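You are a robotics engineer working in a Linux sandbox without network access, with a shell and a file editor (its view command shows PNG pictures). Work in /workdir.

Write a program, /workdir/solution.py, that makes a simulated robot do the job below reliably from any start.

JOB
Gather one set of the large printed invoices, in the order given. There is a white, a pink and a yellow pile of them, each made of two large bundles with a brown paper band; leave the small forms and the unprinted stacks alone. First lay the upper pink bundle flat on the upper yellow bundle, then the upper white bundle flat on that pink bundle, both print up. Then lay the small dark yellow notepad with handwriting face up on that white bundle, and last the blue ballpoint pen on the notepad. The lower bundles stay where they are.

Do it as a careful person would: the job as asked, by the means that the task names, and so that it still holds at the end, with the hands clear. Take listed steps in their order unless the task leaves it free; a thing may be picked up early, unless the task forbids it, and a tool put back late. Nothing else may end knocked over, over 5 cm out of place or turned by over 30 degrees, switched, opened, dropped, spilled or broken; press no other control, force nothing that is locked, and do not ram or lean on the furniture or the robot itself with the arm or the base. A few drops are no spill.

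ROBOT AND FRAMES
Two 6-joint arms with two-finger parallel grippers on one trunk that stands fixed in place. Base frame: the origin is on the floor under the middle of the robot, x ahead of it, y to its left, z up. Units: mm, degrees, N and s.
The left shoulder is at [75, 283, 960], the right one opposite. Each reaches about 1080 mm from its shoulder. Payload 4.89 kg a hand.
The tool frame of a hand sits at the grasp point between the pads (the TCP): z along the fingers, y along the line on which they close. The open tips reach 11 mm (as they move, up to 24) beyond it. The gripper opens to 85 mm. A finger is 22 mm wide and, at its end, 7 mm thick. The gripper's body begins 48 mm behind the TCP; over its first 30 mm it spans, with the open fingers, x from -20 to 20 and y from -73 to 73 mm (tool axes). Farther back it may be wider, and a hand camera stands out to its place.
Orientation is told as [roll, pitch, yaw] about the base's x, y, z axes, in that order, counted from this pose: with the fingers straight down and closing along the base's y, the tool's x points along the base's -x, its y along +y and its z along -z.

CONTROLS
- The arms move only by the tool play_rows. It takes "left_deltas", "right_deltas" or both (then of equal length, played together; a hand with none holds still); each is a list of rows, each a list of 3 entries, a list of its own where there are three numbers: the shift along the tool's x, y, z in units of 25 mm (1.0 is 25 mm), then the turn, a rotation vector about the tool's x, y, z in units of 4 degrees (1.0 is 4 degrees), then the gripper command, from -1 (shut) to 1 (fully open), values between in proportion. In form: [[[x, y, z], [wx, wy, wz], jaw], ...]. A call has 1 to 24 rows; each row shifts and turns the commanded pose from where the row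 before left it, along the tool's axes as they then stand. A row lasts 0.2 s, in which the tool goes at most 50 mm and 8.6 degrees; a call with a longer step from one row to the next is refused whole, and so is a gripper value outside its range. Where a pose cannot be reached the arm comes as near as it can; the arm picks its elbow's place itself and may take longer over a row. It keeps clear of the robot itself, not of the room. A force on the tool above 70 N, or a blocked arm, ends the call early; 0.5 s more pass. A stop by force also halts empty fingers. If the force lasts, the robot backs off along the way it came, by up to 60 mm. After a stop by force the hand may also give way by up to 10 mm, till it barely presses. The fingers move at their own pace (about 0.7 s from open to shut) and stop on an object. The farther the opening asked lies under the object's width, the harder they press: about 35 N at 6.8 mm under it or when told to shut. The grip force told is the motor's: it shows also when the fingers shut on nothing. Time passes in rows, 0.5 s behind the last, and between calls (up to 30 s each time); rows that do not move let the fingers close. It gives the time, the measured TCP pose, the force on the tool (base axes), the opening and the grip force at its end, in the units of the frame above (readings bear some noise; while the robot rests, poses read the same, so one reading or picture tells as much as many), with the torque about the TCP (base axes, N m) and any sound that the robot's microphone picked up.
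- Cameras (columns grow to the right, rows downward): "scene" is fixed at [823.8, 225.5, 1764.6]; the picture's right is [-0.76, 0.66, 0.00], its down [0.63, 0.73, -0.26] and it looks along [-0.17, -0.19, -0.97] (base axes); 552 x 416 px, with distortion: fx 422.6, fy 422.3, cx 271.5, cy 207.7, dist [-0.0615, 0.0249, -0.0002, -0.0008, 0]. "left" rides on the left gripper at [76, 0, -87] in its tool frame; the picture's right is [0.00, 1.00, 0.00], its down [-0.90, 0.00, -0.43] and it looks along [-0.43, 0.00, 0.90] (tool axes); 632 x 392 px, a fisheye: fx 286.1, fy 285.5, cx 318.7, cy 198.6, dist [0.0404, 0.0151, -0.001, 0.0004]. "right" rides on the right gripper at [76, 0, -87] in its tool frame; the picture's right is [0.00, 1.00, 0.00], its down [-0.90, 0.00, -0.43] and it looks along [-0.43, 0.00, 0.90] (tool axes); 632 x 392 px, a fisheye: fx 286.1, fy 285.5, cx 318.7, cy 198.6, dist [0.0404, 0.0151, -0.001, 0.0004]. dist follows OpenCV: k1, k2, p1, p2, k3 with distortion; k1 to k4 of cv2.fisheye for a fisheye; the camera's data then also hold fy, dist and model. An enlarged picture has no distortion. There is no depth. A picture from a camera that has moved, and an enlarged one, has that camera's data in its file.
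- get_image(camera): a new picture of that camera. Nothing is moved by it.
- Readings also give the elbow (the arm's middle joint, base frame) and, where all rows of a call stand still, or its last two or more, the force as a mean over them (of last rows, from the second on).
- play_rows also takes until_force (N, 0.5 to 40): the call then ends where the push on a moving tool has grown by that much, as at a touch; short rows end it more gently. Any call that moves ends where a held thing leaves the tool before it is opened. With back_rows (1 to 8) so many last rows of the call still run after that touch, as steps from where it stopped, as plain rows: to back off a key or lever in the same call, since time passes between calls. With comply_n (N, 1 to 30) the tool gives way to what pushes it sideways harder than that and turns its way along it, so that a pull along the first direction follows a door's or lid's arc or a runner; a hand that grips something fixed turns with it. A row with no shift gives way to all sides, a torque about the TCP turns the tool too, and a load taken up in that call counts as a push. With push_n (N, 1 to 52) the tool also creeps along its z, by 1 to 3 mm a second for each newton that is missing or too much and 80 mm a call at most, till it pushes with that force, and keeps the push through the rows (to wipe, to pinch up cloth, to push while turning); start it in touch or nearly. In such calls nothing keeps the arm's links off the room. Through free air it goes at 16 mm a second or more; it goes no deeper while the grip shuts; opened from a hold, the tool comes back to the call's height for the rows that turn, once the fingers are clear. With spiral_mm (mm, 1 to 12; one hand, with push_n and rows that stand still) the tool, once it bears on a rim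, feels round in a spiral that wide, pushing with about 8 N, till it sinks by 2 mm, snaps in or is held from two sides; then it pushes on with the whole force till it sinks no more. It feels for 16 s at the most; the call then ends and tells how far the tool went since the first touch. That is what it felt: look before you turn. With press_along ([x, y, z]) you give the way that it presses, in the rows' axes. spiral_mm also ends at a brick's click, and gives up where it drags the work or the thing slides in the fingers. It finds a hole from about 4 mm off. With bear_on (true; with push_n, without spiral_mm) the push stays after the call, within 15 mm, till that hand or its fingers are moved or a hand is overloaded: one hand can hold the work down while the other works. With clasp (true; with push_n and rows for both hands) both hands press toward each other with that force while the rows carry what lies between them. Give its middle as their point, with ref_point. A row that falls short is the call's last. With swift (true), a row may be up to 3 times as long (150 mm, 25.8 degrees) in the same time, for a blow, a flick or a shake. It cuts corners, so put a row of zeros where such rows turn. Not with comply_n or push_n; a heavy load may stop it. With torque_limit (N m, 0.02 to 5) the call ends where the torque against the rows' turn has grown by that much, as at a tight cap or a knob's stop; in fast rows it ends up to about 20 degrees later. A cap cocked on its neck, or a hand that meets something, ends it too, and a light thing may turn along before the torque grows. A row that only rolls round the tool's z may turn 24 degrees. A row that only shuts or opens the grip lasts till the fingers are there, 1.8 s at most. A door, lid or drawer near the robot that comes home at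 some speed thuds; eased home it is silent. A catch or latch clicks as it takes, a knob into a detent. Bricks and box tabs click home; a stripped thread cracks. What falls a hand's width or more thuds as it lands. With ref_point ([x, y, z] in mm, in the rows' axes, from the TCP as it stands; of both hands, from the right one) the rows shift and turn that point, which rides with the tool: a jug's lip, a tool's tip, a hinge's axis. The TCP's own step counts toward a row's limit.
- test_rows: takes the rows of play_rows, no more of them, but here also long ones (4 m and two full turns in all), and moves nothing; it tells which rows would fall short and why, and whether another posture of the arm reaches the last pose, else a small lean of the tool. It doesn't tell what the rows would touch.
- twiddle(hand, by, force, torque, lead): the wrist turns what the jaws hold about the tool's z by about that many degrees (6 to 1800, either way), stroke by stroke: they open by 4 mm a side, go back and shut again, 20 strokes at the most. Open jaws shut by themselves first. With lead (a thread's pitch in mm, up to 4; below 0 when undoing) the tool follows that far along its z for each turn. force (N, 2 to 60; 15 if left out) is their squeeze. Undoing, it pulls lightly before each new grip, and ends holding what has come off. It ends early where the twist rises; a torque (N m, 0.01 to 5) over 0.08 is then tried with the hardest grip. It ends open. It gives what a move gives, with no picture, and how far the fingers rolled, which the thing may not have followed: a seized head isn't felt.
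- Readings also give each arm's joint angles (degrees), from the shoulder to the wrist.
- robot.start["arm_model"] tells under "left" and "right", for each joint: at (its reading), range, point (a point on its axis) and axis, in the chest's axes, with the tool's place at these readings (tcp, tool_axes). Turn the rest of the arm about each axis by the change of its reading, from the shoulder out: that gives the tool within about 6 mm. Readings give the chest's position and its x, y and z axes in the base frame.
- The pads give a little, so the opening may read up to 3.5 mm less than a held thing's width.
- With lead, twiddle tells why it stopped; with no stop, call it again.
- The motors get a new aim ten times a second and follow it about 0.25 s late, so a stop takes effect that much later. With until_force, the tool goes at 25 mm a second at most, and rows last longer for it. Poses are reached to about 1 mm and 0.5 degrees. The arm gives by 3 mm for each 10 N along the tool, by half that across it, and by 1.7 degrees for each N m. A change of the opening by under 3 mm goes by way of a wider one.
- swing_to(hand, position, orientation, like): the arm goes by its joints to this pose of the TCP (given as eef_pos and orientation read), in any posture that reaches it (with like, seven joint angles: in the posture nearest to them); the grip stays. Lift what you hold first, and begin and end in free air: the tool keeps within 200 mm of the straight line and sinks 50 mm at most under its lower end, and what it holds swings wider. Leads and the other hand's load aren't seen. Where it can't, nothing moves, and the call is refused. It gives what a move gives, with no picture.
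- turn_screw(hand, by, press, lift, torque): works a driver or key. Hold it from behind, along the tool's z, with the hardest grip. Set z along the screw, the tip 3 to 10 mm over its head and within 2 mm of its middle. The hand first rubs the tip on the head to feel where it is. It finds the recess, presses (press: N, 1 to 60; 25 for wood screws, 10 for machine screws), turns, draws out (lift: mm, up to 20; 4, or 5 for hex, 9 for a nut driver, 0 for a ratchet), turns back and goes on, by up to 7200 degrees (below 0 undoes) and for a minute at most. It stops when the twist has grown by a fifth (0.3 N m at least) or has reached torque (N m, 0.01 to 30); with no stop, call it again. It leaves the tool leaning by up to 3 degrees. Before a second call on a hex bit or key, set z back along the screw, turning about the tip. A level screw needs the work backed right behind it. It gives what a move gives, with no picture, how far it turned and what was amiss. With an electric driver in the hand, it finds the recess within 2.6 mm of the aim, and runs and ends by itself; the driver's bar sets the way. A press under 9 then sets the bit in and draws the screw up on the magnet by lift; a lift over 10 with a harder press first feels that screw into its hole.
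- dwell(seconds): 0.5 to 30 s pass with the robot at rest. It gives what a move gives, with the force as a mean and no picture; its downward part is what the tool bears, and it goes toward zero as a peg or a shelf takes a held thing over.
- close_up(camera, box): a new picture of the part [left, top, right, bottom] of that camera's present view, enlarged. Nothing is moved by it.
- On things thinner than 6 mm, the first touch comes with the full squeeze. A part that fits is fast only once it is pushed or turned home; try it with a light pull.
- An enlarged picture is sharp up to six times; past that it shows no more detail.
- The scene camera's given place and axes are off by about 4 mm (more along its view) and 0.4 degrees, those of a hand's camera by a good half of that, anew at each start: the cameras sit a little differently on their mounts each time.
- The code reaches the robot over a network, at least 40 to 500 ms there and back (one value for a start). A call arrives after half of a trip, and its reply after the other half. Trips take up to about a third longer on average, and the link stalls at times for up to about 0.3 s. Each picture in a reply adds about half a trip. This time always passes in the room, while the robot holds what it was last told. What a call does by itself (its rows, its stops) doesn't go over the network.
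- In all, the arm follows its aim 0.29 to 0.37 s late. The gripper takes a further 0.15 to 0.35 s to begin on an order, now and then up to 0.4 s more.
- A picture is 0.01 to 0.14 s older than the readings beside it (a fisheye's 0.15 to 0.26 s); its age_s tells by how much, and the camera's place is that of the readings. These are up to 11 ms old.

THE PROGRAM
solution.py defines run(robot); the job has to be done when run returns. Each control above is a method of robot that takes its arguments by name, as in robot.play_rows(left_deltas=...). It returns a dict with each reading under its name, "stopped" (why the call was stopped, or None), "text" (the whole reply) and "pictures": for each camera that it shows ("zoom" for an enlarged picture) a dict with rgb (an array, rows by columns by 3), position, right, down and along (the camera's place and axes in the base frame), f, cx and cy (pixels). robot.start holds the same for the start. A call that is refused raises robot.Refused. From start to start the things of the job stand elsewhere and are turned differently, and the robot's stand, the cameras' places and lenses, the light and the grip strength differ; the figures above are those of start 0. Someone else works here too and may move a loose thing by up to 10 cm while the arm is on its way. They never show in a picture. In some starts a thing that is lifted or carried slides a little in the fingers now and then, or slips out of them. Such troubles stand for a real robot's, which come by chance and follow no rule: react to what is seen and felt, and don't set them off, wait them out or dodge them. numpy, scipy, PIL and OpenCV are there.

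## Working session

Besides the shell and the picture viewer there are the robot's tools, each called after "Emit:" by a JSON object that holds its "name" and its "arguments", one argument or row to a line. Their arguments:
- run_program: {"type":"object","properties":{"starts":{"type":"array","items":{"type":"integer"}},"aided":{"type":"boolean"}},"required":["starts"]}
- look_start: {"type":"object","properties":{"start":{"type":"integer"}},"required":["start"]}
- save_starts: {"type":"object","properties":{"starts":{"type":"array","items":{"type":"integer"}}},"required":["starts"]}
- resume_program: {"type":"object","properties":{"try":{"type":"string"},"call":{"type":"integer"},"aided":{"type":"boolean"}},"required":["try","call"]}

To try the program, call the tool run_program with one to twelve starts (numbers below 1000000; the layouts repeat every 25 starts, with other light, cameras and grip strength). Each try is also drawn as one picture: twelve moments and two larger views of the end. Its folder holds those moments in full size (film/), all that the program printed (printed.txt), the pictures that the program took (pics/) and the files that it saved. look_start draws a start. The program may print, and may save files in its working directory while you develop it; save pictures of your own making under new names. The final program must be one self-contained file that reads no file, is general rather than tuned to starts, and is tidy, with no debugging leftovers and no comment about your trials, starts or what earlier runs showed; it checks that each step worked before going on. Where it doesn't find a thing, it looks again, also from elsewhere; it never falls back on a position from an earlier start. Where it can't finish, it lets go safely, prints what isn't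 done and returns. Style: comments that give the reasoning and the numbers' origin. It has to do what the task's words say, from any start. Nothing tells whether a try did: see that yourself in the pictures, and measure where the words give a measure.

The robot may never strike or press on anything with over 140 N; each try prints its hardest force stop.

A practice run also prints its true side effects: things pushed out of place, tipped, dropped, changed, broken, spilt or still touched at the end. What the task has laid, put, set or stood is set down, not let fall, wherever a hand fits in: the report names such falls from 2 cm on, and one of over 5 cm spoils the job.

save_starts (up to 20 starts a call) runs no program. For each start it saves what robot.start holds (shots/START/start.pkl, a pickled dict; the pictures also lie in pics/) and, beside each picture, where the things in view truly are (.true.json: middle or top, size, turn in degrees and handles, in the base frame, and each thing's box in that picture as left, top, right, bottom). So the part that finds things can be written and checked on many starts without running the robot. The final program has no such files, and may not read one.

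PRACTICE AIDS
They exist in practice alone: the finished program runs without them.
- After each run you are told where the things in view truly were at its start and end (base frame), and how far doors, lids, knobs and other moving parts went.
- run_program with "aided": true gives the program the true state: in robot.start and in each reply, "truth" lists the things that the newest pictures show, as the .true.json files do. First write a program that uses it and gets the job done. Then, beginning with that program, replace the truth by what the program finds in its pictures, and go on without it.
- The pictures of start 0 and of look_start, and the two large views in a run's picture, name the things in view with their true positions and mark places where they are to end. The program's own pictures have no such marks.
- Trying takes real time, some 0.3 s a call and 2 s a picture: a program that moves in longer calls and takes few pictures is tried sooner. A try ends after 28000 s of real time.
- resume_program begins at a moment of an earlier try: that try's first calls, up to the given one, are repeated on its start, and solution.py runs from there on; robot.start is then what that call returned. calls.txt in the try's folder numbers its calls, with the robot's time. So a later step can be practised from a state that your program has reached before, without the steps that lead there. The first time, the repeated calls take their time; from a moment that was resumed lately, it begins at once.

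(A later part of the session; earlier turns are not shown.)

```bash
cd /workdir; wc -l dev/a_*.py; cat dev/a_base.py
```

```text
  264 dev/a_base.py
  412 dev/a_job.py
   98 dev/a_pen.py
   68 dev/a_pic.py
  137 dev/a_see.py
  979 total
"""Gather one set of invoices: pink on yellow, white on pink, notepad on white, pen on notepad.

A bundle (letter size) and the notepad are far wider than the gripper and lie flat, so they are
moved the way a person does it with one hand: two fingertips slide the top one until it juts out
over the edge of its pile, a level hand pinches the part that juts out, carries it low and sets
it down jutting out again (the lower finger needs that room), and the fingertips slide it home.
One arm, the guide, points down: it looks and slides. The other, the carrier, lies level.
All lengths are in mm, angles in degrees, forces in N, in the robot's base frame.
"""
from dataclasses import dataclass, replace
from itertools import product

import cv2
import numpy as np
from scipy import ndimage
from scipy.optimize import least_squares
from scipy.spatial.transform import Rotation

UP = np.array([0.0, 0.0, 1.0])
TOOL_DOWN = np.diag([-1.0, 1.0, -1.0])      # tool axes at orientation [0, 0, 0]
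CAMERA_ON_HAND = np.array([76.0, 0.0, -87.0])
WORK_MIDDLE = np.array([780.0, 0.0, 800.0])  # where both arms reach on a desk; pictures give the true heights
TRAVEL_HEIGHT = 930.0                        # a TCP this high clears stacks of paper on a desk


class Trouble(Exception):
    """A step did not work out."""


# ---------------------------------------------------------------- geometry

def heading(angle):
    return np.array([np.cos(np.radians(angle)), np.sin(np.radians(angle)), 0.0])


def bearing(vector):
    return float(np.degrees(np.arctan2(vector[1], vector[0])))


def wrap(angle, period=360.0):
    return (angle + period / 2) % period - period / 2


def turn(axis, angle):
    return Rotation.from_euler(axis, angle, degrees=True).as_matrix()


def flat(vector):
    return np.array([vector[0], vector[1], 0.0])


def norm(vector):
    return float(np.linalg.norm(vector))


def pointing_down(azimuth, tilt=0.0):
    """Tool axes with the fingers down, their tips swung toward the azimuth by the tilt."""
    return turn("z", azimuth) @ turn("y", -tilt) @ TOOL_DOWN


@dataclass
class Slab:
    """A flat rectangular thing: the middle of its top face, and the bearing of its depth axis,
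    which is the axis that points away from the robot when the thing lies as wanted."""
    top: np.ndarray
    yaw: float
    depth: float
    width: float

    @property
    def axis(self):
        return heading(self.yaw)

    @property
    def side(self):
        return heading(self.yaw + 90)

    @property
    def front(self):
        """The middle of the edge that faces the robot."""
        return self.top - self.axis * self.depth / 2

    def at_height(self, z):
        return replace(self, top=flat(self.top) + UP * z)

    def covers(self, points, margin=0.0):
        offset = np.asarray(points) - self.top
        return ((np.abs(offset @ self.axis) < self.depth / 2 + margin)
                & (np.abs(offset @ self.side) < self.width / 2 + margin))


# ---------------------------------------------------------------- arms

def tip_reach(opening):
    """How far the fingertips reach beyond the TCP: 11 mm wide open, 24 shut, on the arc of a
    57 mm link whose pivot lies 5 mm outside the shut pad's joint."""
    return float(np.sqrt(57.0 ** 2 - (opening / 2 - 5) ** 2) - 32.7)


class Arm:
    """One arm. Rows go on from the commanded pose, not the measured one, so that pose is kept."""

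    def __init__(self, robot, readings, hand):
        self.robot, self.readings, self.hand = robot, readings, hand
        self.sign = 1.0 if hand == "left" else -1.0
        self.opening = 85.0
        self.is_level = False
        model = robot.start["arm_model"][hand]
        joints, axes = np.array(model["point"]), np.array(model["axis"])
        self.base = joints[0] + robot.start["chest position"]
        in_plane = lambda v: norm(v - axes[1] * (v @ axes[1]))
        self.span = in_plane(joints[3] - joints[1]) + in_plane(joints[4] - joints[3])
        self.offset = abs((joints[5] - joints[0]) @ axes[1])
        self.wrist_link = abs((joints[6] - joints[5]) @ axes[5])
        self.hand_length = abs((model["tcp"] - joints[5]) @ axes[6])
        self.adopt()

    def read(self, name):
        return np.array(self.readings[f"{self.hand}_{name}"], float)

    @property
    def position(self):
        return self.read("eef_pos")

    @property
    def axes(self):
        return Rotation.from_euler("xyz", self.read("orientation"), degrees=True).as_matrix() @ TOOL_DOWN

    def adopt(self):
        """Take the measured pose as the commanded one, as the robot does after a stop."""
        self.aim, self.aim_axes = self.position, self.axes

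    def toward(self, point):
        """Bearing of the plane in which the arm stands when it works at the point."""
        line = flat(point - self.base)
        return bearing(line) + self.sign * np.degrees(np.arcsin(min(1.0, self.offset / norm(line))))

    def roll(self, position, axes):
        """How far a hand that points down is turned out of the arm's plane."""
        return wrap(bearing(axes[:, 1]) - 90 - self.toward(position))

    def reaches(self, position, axes):
        """Whether the pose is in reach with the wrist in its downward posture and the elbow still
        bent by some 25 degrees (97.5 % of the span), short of which the arm tracks badly. The
        last joint turns 175 degrees either way."""
        wrist = position - axes[:, 2] * self.hand_length
        normal = heading(self.toward(wrist) + 90)
        link = np.cross(axes[:, 2], normal)
        inner = wrist - self.wrist_link * link / norm(link) - self.base
        return norm(inner - normal * (inner @ normal)) < 0.975 * self.span and abs(self.roll(position, axes)) < 145

    def _rows(self, poses):
        rows, position, axes = [], self.aim, self.aim_axes
        for new_position, new_axes in poses:
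            shift = axes.T @ (new_position - position) / 25
            twist = Rotation.from_matrix(axes.T @ new_axes).as_rotvec(degrees=True) / 4
            rows.append([shift.tolist(), twist.tolist(), float(self.opening / 42.5 - 1)])
            position, axes = new_position, new_axes
        return rows

    def _line(self, position, axes, speed, eased, start=None):
        """Poses 0.2 s apart on a straight line; eased ones start and end slowly."""
        origin, origin_axes = start or (self.aim, self.aim_axes)
        twist = Rotation.from_matrix(origin_axes.T @ axes).as_rotvec()
        seconds = max(norm(position - origin) / speed, np.degrees(norm(twist)) / min(40.0, speed / 2))
        count = max(1, int(np.ceil(seconds / 0.2)))
        steps = np.r_[0.5, np.ones(count - 1), 0.5] if eased else np.ones(count)
        return [(origin + (position - origin) * part,
                 origin_axes @ Rotation.from_rotvec(twist * part).as_matrix())
                for part in np.cumsum(steps) / steps.sum()]

    def _play(self, poses, **options):
        """Play poses, 24 to a call. Returns why the robot stopped early, or None."""
        for first in range(0, len(poses), 24):
            part = poses[first:first + 24]
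            reply = self.robot.play_rows(**{f"{self.hand}_deltas": self._rows(part)}, **options)
            self.readings.update(reply)
            self.aim, self.aim_axes = part[-1]
            if reply["stopped"]:
                self.adopt()
                return reply["stopped"]
        return None

    def follow(self, poses, opening=None, speed=240.0, exact=False):
        """Go through free air by straight lines from pose to pose, and check the arrival."""
        if opening is not None:
            self.opening = opening
        path = [(self.aim, self.aim_axes)]
        for position, axes in poses:
            path += self._line(position, axes, speed, True, path[-1])
        goal = path[-1]
        stopped = self._play(path[1:] + [goal] * 2)
        if not stopped and (0 if exact else 6) < norm(self.position - goal[0]) < 25:
            self.adopt()        # take out what is left between the aim and the true pose
            stopped = self._play([goal] * 2)
        if stopped or norm(self.position - goal[0]) > 8:
            self.adopt()
            raise Trouble(f"the {self.hand} hand did not get to {np.round(goal[0])} ({stopped or 'out of reach'})")

    def move(self, position, axes=None, **options):
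        self.follow([(position, self.aim_axes if axes is None else axes)], **options)

    def feel(self, position, force, axes=None, speed=20.0):
        """Go slowly toward a pose until the push grows by the force. Returns whether it touched."""
        axes = self.aim_axes if axes is None else axes
        return bool(self._play(self._line(position, axes, speed, False), until_force=force))

    def rest(self, rows=4):
        """Stand still. The force that comes with this is a mean, not a single reading."""
        self._play([(self.aim, self.aim_axes)] * rows)
        return self.read("force")

    def set_jaws(self, opening):
        """Open or shut on the spot: 0.75 s at most to begin, 0.7 s to travel."""
        self.opening = opening
        self.rest(6)
        return float(self.read("grip_width"))

    def rub(self, position, axes, push):
        """Press down with the push and slide along a line; still rows first let the push build."""
        poses = self._line(position, axes, 35.0, True)
        while poses:
            part, poses = poses[:19], poses[19:]
            self._play([(self.aim, self.aim_axes)] * 3 + part + [part[-1]] * 2,
                       push_n=push, press_along=(self.aim_axes.T @ -UP).tolist())
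        self.aim = flat(self.aim) + UP * self.position[2]

    def route(self, origin, goal, height):
        """The poses that lead from one pose to another: up to the height, over, and down."""
        (start, start_axes), (end, end_axes) = origin, goal
        if norm(flat(end - start)) < 30 and norm(end_axes - start_axes) < 0.3:
            return [goal]
        height = max(height, min(start[2], end[2]))
        stops = [(flat(start) + UP * height, start_axes)] if start[2] < height - 1 else []
        twist = self.roll(*goal) - self.roll(*origin)
        if not self.is_level and abs(twist) > 130:
            # The short way round may pass the last joint's limit, so turn by halves. Halfway the
            # hand may lean any way, which is in reach up to some 700 mm from the shoulder.
            middle = flat(start + end) / 2 + UP * height
            middle -= heading(self.toward(middle)) * max(0.0, norm(flat(middle - self.base)) - 700)
            stops.append((middle, turn("z", twist / 2 + self.toward(middle) - self.toward(start)) @ start_axes))
        if end[2] < height - 1:
            stops.append((flat(end) + UP * height, end_axes))
        return stops + [goal]

    def travel(self, position, axes, height=TRAVEL_HEIGHT, **options):
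        self.follow(self.route((self.aim, self.aim_axes), (position, axes), height), **options)

    def can_follow(self, poses):
        return "fall short" not in self.robot.test_rows(**{f"{self.hand}_deltas": self._rows(poses)})["text"]

    def swing(self, position, axes, like):
        """Change the arm's posture on the way to a pose."""
        orientation = Rotation.from_matrix(axes @ TOOL_DOWN.T).as_euler("xyz", degrees=True)
        try:
            self.readings.update(self.robot.swing_to(
                hand=self.hand, position=position.tolist(), orientation=orientation.tolist(), like=like))
        except self.robot.Refused as refusal:
            raise Trouble(f"the {self.hand} arm cannot change its posture: {refusal}")
        self.adopt()

    def lying_level(self, azimuth, dip=0.0):
        """Tool axes with the jaws closing vertically and the camera toward the robot's middle."""
        return turn("z", azimuth) @ turn("y", dip - 90) @ turn("z", 90 * self.sign) @ TOOL_DOWN
```

```bash
cd /workdir; cat dev/a_job.py
```

```text
# ---------------------------------------------------------------- the job

ATTEMPTS = 5
LEVEL_POSTURE = [0, 10, 0, 110, 90, -90, -90]       # wrist flipped, so that it stays above the table
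DOWN_POSTURE = [0, 10, 0, 90, 100, 90, 0]
SET_STAND_OFF = 34.0        # TCP before a pile's edge at setting down: 24 mm of finger and 10 to spare


@dataclass(frozen=True)
class Handling:
    """How a flat thing is slid and pinched."""
    view: float         # camera distance at which it fills the part of the picture above the fingers
    push: float         # fingertip push that drags it but not what lies under it
    spread: float       # opening for sliding: wide enough to steer it, narrow enough to stay on it
    press_at: float     # how far behind its middle to press, so that it cannot tip over the edge
    jut: float          # how far it is slid out; its middle stays well behind the edge
    stand_off: float    # TCP before that edge at the pinch, to keep the lower finger off what is below
    opening: float      # opening on the way in
    dips: tuple         # nose-down angles on the way in; they keep the wrist off the robot's stand
    headroom: float     # carrying height over the place where it goes


BUNDLE_WAY = Handling(view=450, push=12, spread=85, press_at=0, jut=78, stand_off=44, opening=50,
                      dips=(28, 20), headroom=14)
# The notepad is fetched from behind the piles, so the whole level hand must pass over them.
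NOTEPAD_WAY = Handling(view=330, push=6, spread=50, press_at=15, jut=40, stand_off=37, opening=24,
                       dips=(0, 0), headroom=65)


def handling(kind):
    return BUNDLE_WAY if kind.banded else NOTEPAD_WAY


class Job:
    def __init__(self, robot):
        self.robot = robot
        readings = dict(robot.start)
        self.arms = [Arm(robot, readings, hand) for hand in ("left", "right")]
        self.guide, self.carrier = self.arms
        self.picture = None     # the newest picture from a hand
        self.places = {}        # where each thing was last seen, felt or put
        self.piles = {}         # each pile as it stood at first
        self.left_behind = []   # lower bundles that have come to light; they look like the upper ones
        self.supports = []      # the flat things that others can lie on, with their heights
        self.failed_grips = []  # grips on the pen that have been tried

    # ------------------------------------------------------------ moving about

    def park(self, arm):
        """Straight ahead of its shoulder an arm is least in the other one's way."""
        position = arm.base + np.array([500.0, -60.0 * arm.sign, 150.0])
        arm.travel(position, arm.lying_level(0, 45) if arm.is_level else pointing_down(0))

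    def set_posture(self, arm, level):
        self.park(arm)
        if arm.is_level != level:
            arm.swing(arm.aim, arm.lying_level(0, 45) if level else pointing_down(0),
                      LEVEL_POSTURE if level else DOWN_POSTURE)
            arm.is_level = level

    def withdraw(self):
        """After a mishap: set down what a hand still holds, let go and get clear."""
        for arm in self.arms:
            try:
                if arm.opening == 0:
                    if arm.read("grip_width") > 2:
                        arm.feel(arm.aim - UP * 130, 5.0)
                    arm.set_jaws(30.0)
                if arm.is_level and arm.aim[2] < TRAVEL_HEIGHT - 20:
                    azimuth = bearing(arm.aim_axes[:, 2])
                    arm.move(arm.aim - heading(azimuth) * 50, arm.lying_level(azimuth, 28), speed=60)
            except Trouble as trouble:
                print(trouble)
            try:
                arm.move(flat(arm.aim) + UP * max(arm.aim[2], TRAVEL_HEIGHT), speed=100)
                self.park(arm)
            except Trouble as trouble:
                print(trouble)

    # ------------------------------------------------------------ looking

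    def snap(self, camera):
        return Picture(self.robot.get_image(camera=camera)["pictures"][camera], camera != "scene")

    def look(self, point, distance, roll=0.0):
        """Picture a point with the guide's camera, from as nearly above as the arm's reach allows.
        The point is put 10 degrees off the tool's axis, midway between the fingers and the
        picture's upper edge."""
        arm = self.guide
        for tilt in range(0, 60, 5):
            axes = pointing_down(arm.toward(point), tilt) @ turn("z", roll)
            position = point - axes @ (turn("y", -10) @ UP * distance + CAMERA_ON_HAND)
            if arm.reaches(position, axes):
                break
        arm.travel(position, axes, min(TRAVEL_HEIGHT, position[2]), opening=85.0)
        self.picture = self.snap(arm.hand)
        return self.picture

    def spot(self, picture, kind, centre, radius):
        """The thing near a point in one picture, or None."""
        if kind is PEN:
            pen = find_pen(picture, flat(centre) + UP * self.pen_height(centre), radius)
            return pen and replace(pen, top=picture.at_height(pen.top, self.pen_height(pen.top)))
        for slab in find_slabs(picture, kind, centre, radius):
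            if not any(norm(flat(slab.top - lower.top)) < 20 and slab.top[2] < lower.top[2] + 7
                       for lower in self.left_behind):
                return slab
        return None

    def places_to_look(self, kind):
        """Points to look at, each with a roll of the hand: where the thing was last, also from two
        other sides (glare and what hides it change), where the scene camera sees it, then all
        over the desk."""
        last = self.places.get(kind)
        if last:
            yield from ((last.top, roll) for roll in (0, 60, -60))
        self.park(self.guide)
        rough = self.spot(self.snap("scene"), kind, WORK_MIDDLE, 600)
        if rough:
            yield from ((rough.top, roll) for roll in (0, 60))
        for roll in (0, 70):
            for y in (130, -130, 390, -390):
                for x in (130, -100):
                    yield WORK_MIDDLE + np.array([x, y, 0]), roll

    def locate(self, kind):
        """Find the thing with the guide's camera, with a second look if it was off the middle."""
        distance = handling(kind).view
        for point, roll in self.places_to_look(kind):
            try:
                found = self.spot(self.look(point, distance, roll), kind, point, 190)
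                if found and norm(found.top - point) > 55:
                    found = self.spot(self.look(found.top, distance, roll), kind, found.top, 130)
            except Trouble as trouble:
                print(trouble)
                continue
            if found:
                self.places[kind] = found
                return found
        raise Trouble(f"the {kind.name} is nowhere to be seen")

    def survey(self):
        """Find the three piles and share out the work between the arms."""
        first_picture = Picture(self.robot.start["pictures"]["scene"], False)
        for arm in self.arms:
            self.park(arm)
        for kind in (WHITE, YELLOW, PINK):
            self.places[kind] = self.piles[kind] = (self.spot(first_picture, kind, WORK_MIDDLE, 600)
                                                    or self.locate(kind))
        # A level hand cannot work close to its own shoulder, so the farther arm carries.
        if self.piles[WHITE].top[1] + self.piles[YELLOW].top[1] < 0:
            self.park(self.guide)
            self.guide, self.carrier = self.carrier, self.guide
        self.set_posture(self.carrier, level=True)
        for kind in (WHITE, PINK, YELLOW):
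            # The scene camera is good to 20 mm. Beyond that, the upper bundle has been moved since
            # and no longer tells where its pile is.
            if norm(flat(self.locate(kind).top - self.piles[kind].top)) < 30:
                self.piles[kind] = self.places[kind]
            else:
                self.piles[kind] = self.piles[kind].at_height(self.places[kind].top[2])

    # ------------------------------------------------------------ bundles and notepad

    def slide(self, kind, slab, goal):
        """Drag the thing to the goal with two fingertips. Returns the height of its top, as felt."""
        arm, way = self.guide, handling(kind)
        start = slab.top + slab.axis * way.press_at
        end = flat(goal.top) + UP * start[2] + goal.axis * way.press_at
        end += (end - start) * 3 / max(norm(end - start), 10)       # the arm's give costs 3 mm
        for tilt in range(0, 50, 5):
            axes = pointing_down(arm.toward(start), tilt)
            # A tilted finger, 22 mm wide, touches with a corner.
            offset = UP * 11 * np.sin(np.radians(tilt)) - axes[:, 2] * tip_reach(way.spread)
            if all(arm.reaches(point + offset + UP * up, axes) for point in (start, end) for up in (0, 170)):
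                break
        arm.travel(start + offset + UP * 18, axes, opening=way.spread, exact=True)
        if not arm.feel(start + offset - UP * 16, 3.0):
            raise Trouble(f"the fingers did not meet the {kind.name}")
        height = (arm.position - offset)[2]
        arm.aim = flat(start + offset) + UP * arm.position[2]
        twist = turn("z", wrap(goal.yaw - slab.yaw, 180))
        arm.rub(flat(end + twist @ offset) + UP * arm.aim[2], twist @ axes, way.push)
        self.places[kind] = goal.at_height(height)
        arm.move(arm.aim + UP * 25, speed=100)
        return height

    def support_of(self, kind, slab):
        """What the thing lies on, over whose front edge it can be made to jut out."""
        if kind is NOTEPAD:
            for stack in find_slabs(self.picture, BLANK_STACK, slab.top - UP * kind.thickness, 190, 0):
                if stack.covers(slab.top):
                    return stack
        pile = min(self.piles.values(), key=lambda pile: norm(flat(pile.top - slab.top)))
        if not pile.covers(slab.top, 50 if kind.banded else 0):
            raise Trouble(f"the {kind.name} lies where no finger can get under it")
        return pile

    def slide_out(self, kind, slab):
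        """Make the thing jut out toward the robot. Returns it, and how far it juts out."""
        way, support = handling(kind), self.support_of(kind, slab)
        for _ in range(4):
            # Square to the edge, and with its middle well within the support's width.
            aside = np.clip((slab.top - support.top) @ support.side, 30 - support.width / 2, support.width / 2 - 30)
            top = support.front + support.side * aside + support.axis * (kind.depth / 2 - way.jut)
            height = self.slide(kind, slab, replace(slab, top=top, yaw=support.yaw))
            slab = self.locate(kind).at_height(height)
            jut = (support.front - slab.front) @ support.axis
            if abs(jut - way.jut) < 0.12 * way.jut and abs(wrap(slab.yaw - support.yaw, 180)) < 4:
                lower = support.at_height(height - kind.thickness)
                if not any(other.covers(lower.top) for other in self.supports):
                    self.supports.append(lower)
                    self.left_behind += [lower] * kind.banded
                return slab, jut
        raise Trouble(f"the {kind.name} does not slide out")

    def way_in(self, grip, yaw, slant, depth, dips):
        """Three poses of the level hand, from clear of an edge to a grip that deep behind it."""
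        arm, azimuth = self.carrier, yaw + slant
        back = heading(azimuth) / np.cos(np.radians(slant))
        # The tips reach 24 mm beyond the TCP; a dipped hand draws the upper one back less.
        clear = depth + (24 if dips[0] else 40)
        return [(grip - back * clear, arm.lying_level(azimuth, dips[0])),
                (grip - back * 8, arm.lying_level(azimuth, dips[1])), (grip, arm.lying_level(azimuth))]

    def check_hold(self, arm, kind):
        """The pads give by up to 3.5 mm."""
        if not kind.thickness - 3.5 < arm.read("grip_width") < kind.thickness + 4:
            raise Trouble(f"the {kind.name} is not in the hand")

    def carry(self, kind, slab, jut, target):
        """Pinch the part that juts out, and set the thing down on the target, jutting out again."""
        arm, way = self.carrier, handling(kind)
        depth = jut - way.stand_off
        grip = slab.front + slab.axis * depth - UP * kind.thickness / 2
        release = target.front - target.axis * SET_STAND_OFF + UP * kind.thickness / 2
        height = max(grip[2] + (14 if kind.banded else 25), release[2] + way.headroom)
        self.park(self.guide)
        # Coming in a little from the arm's own side keeps the wrist away from its singular pose.
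        for slant in -arm.sign * np.array([15, 0, 25, -10]):
            inward = self.way_in(grip, slab.yaw, slant, depth, way.dips)
            outward = self.way_in(release, target.yaw, slant, depth, BUNDLE_WAY.dips)[::-1]
            above = [(flat(position) + UP * z, axes) for (position, axes), z in
                     ((inward[0], TRAVEL_HEIGHT), (inward[2], height), (outward[0], height), (outward[2], TRAVEL_HEIGHT))]
            if arm.can_follow(above[:1] + inward + above[1:3] + outward + above[3:]):
                break
        else:
            raise Trouble(f"the level hand has no way to carry the {kind.name}")

        arm.travel(*inward[0], opening=way.opening, exact=True)
        if arm.feel(inward[1][0], 6.0, inward[1][1], speed=25) or arm.feel(grip, 6.0, inward[2][1], speed=25):
            if norm(arm.position - grip) > 6:
                raise Trouble(f"something is in the way at the {kind.name}")
            arm.move(flat(arm.aim - slab.axis * 2) + UP * grip[2], inward[2][1], speed=25)
        arm.set_jaws(0.0)
        self.check_hold(arm, kind)
        try:
            arm.move(*above[1], speed=40, exact=True)
            arm.move(*above[2], speed=100)
            arm.move(release + UP * 8, speed=40, exact=True)
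            self.check_hold(arm, kind)
            if not arm.feel(release - UP * 14, 5.0, speed=12):
                raise Trouble(f"there is nothing under the {kind.name} to set it on")
        finally:
            yaw = bearing(arm.axes[:, 2]) - slant
            top = arm.position + heading(yaw) * (kind.depth / 2 - depth) + UP * kind.thickness / 2
            self.places[kind] = replace(slab, top=top, yaw=yaw)
        arm.set_jaws(30.0)
        lift = UP * (arm.aim[2] - release[2])
        arm.follow([(position + lift, axes) for position, axes in outward[1:]], opening=50.0, speed=60)
        self.park(arm)

    def slide_home(self, kind, slab, target):
        """Square the thing on the target. Returns it as it lies in the end."""
        height = slab.top[2]
        for _ in range(4):
            if norm(flat(slab.top - target.top)) < 5 and abs(wrap(slab.yaw - target.yaw, 180)) < 2.5:
                break
            height = self.slide(kind, slab, replace(slab, top=target.top, yaw=target.yaw))
            slab = self.locate(kind)
        if norm(flat(slab.top - target.top)) > 15 or abs(height - kind.thickness - target.top[2]) > 8:
            raise Trouble(f"the {kind.name} does not lie flat and square")
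        return slab.at_height(height)

    def lay_flat(self, kind, under):
        target = self.places[under]
        slab = self.locate(kind)
        if not target.covers(slab.top):
            self.carry(kind, *self.slide_out(kind, slab), target)
            slab = self.locate(kind)
        self.places[kind] = self.slide_home(kind, slab, target)
        self.supports.append(self.places[kind])

    # ------------------------------------------------------------ the pen

    def pen_height(self, point):
        """Height of the axis of a pen that lies at the point."""
        table = np.mean([lower.top[2] for lower in self.left_behind]) - PINK.thickness
        return max([table] + [slab.top[2] for slab in self.supports if slab.covers(point)]) + PEN.thickness / 2

    def inspect_pen(self):
        """Look from three sides. That shows the room round the pen, and the errors of the camera's
        mount, which turn with the hand, largely cancel in the mean."""
        pen = self.locate(PEN)
        pictures, sightings = [self.picture], [pen]
        for roll in (-80, 80):
            pictures.append(self.look(pen.top, 250, roll))
            sightings.append(self.spot(self.picture, PEN, pen.top, 30))
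        sightings = [seen for seen in sightings if seen and norm(seen.top - pen.top) < 10]
        pen = replace(pen, top=np.mean([seen.top for seen in sightings], axis=0),
                      yaw=pen.yaw + np.mean([wrap(seen.yaw - pen.yaw, 180) for seen in sightings]))
        return pen, Room(pictures, pen, self.supports)

    def pen_release(self, along, tilt, notepad, height):
        """The pose that lays a pen so held on the notepad's middle, as nearly lengthwise as the
        arm reaches, or None."""
        for askew, lean, end in product((0, 10, -10, 20, -20, 30, -30, 40, -40), (0, 12, -12), (90, -90)):
            pen = Slab(notepad.top + UP * PEN.thickness / 2, notepad.yaw + end + askew, PEN.depth, PEN.width)
            position, axes = pen_grip(pen, along, tilt, lean)
            if self.guide.reaches(flat(position) + UP * height, axes):
                return position, axes
        return None

    def plan_pen_grip(self, pen, room, notepad, height):
        """The grip with the most room, and its release. Where there is room anyway, an upright grip
        near the middle is preferred. Beyond a lean of 12 degrees the upper finger would no longer
        reach below the pen's widest part."""
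        arm, plans = self.guide, []
        for end, along, tilt, lean in product((0, 180), range(-48, 49, 8), range(-40, 41, 5), (0, 6, -6, 12, -12)):
            position, axes = pen_grip(replace(pen, yaw=pen.yaw + end), along, tilt, lean)
            if arm.reaches(flat(position) + UP * height, axes):
                cost = room.crowding(position, axes) + 0.003 * abs(along) + 0.002 * abs(tilt) + 0.002 * lean ** 2
                cost += sum(np.exp(-norm(position - failed) / 12) for failed in self.failed_grips)
                plans.append((cost, (position, axes), along, tilt))
        for _, grip, along, tilt in sorted(plans, key=lambda plan: plan[0])[:200]:
            release = self.pen_release(along, tilt, notepad, height)
            if release and arm.can_follow(arm.route((arm.aim, arm.aim_axes), grip, height)
                                          + arm.route(grip, release, height)):
                return grip, release
        raise Trouble("the hand cannot reach both the pen and the notepad")

    def pen_is_laid(self, pen, notepad):
        return notepad.covers(pen.top, -25) and notepad.covers([pen.front, 2 * pen.top - pen.front], 12).all()

    def lay_pen(self, _, under):
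        notepad = self.places[under]
        # The pen goes in one hand all the way; take the arm whose longer reach is the shorter.
        ends = [notepad.top, self.locate(PEN).top]
        if self.pen_is_laid(self.places[PEN], notepad):
            return
        arm = min(self.arms, key=lambda arm: max(norm(flat(end - arm.base)) for end in ends))
        if arm is not self.guide:
            self.park(self.guide)
            self.guide, self.carrier = self.carrier, self.guide
            self.set_posture(arm, level=False)
        pen, room = self.inspect_pen()
        # 25 mm over the tallest stack for the tips, which reach 24 mm beyond the TCP.
        height = max(slab.top[2] for slab in self.supports) + 49
        (grip, axes), (release, release_axes) = self.plan_pen_grip(pen, room, notepad, height)
        self.failed_grips.append(grip)      # should the step be begun again, another grip is tried

        arm.travel(flat(grip) + UP * height, axes, height, opening=PEN_OPENING, exact=True)
        arm.feel(grip - UP * 5, 3.0, speed=25)
        if arm.position[2] > grip[2] + 5:
            raise Trouble("the fingers do not get down to the pen")
        # The lower finger of a leaning hand rises as it shuts by 5 mm; the hand follows it down.
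        arm.aim = flat(grip) + UP * (arm.position[2] - 5 * abs(axes[2, 1]))
        arm.set_jaws(0.0)
        self.check_hold(arm, PEN)
        try:
            arm.move(flat(grip) + UP * height, speed=60)
            arm.travel(release + UP * 10, release_axes, height, speed=130, exact=True)
            self.check_hold(arm, PEN)
            if not arm.feel(release - UP * 8, 2.5, speed=12):
                raise Trouble("there is nothing under the pen to set it on")
        finally:
            self.places[PEN] = replace(pen, top=flat(arm.position) + UP * self.pen_height(arm.position))
        arm.aim = arm.aim + UP
        arm.set_jaws(30.0)
        arm.move(arm.aim + UP * 60, speed=60)
        if not self.pen_is_laid(self.locate(PEN), notepad):
            raise Trouble("the pen does not lie on the notepad")

    # ------------------------------------------------------------ all together

    def persist(self, action, *arguments):
        """Each step begins by looking, so after a mishap it can simply be begun again."""
        for attempt in range(ATTEMPTS):
            try:
                return action(*arguments)
            except Trouble as trouble:
                print(trouble)
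                self.withdraw()
        raise Trouble(f"no success in {ATTEMPTS} attempts")


def run(robot):
    job = Job(robot)
    steps = [(job.lay_flat, PINK, YELLOW), (job.lay_flat, WHITE, PINK),
             (job.lay_flat, NOTEPAD, WHITE), (job.lay_pen, PEN, NOTEPAD)]
    try:
        job.persist(job.survey)
        while steps:
            job.persist(*steps[0])
            steps.pop(0)
        job.withdraw()
        print("The set is gathered.")
    except Trouble as trouble:
        print(f"Stopped: {trouble}. Not done:",
              "; ".join(f"{kind.name} on {under.name}" for _, kind, under in steps))
```

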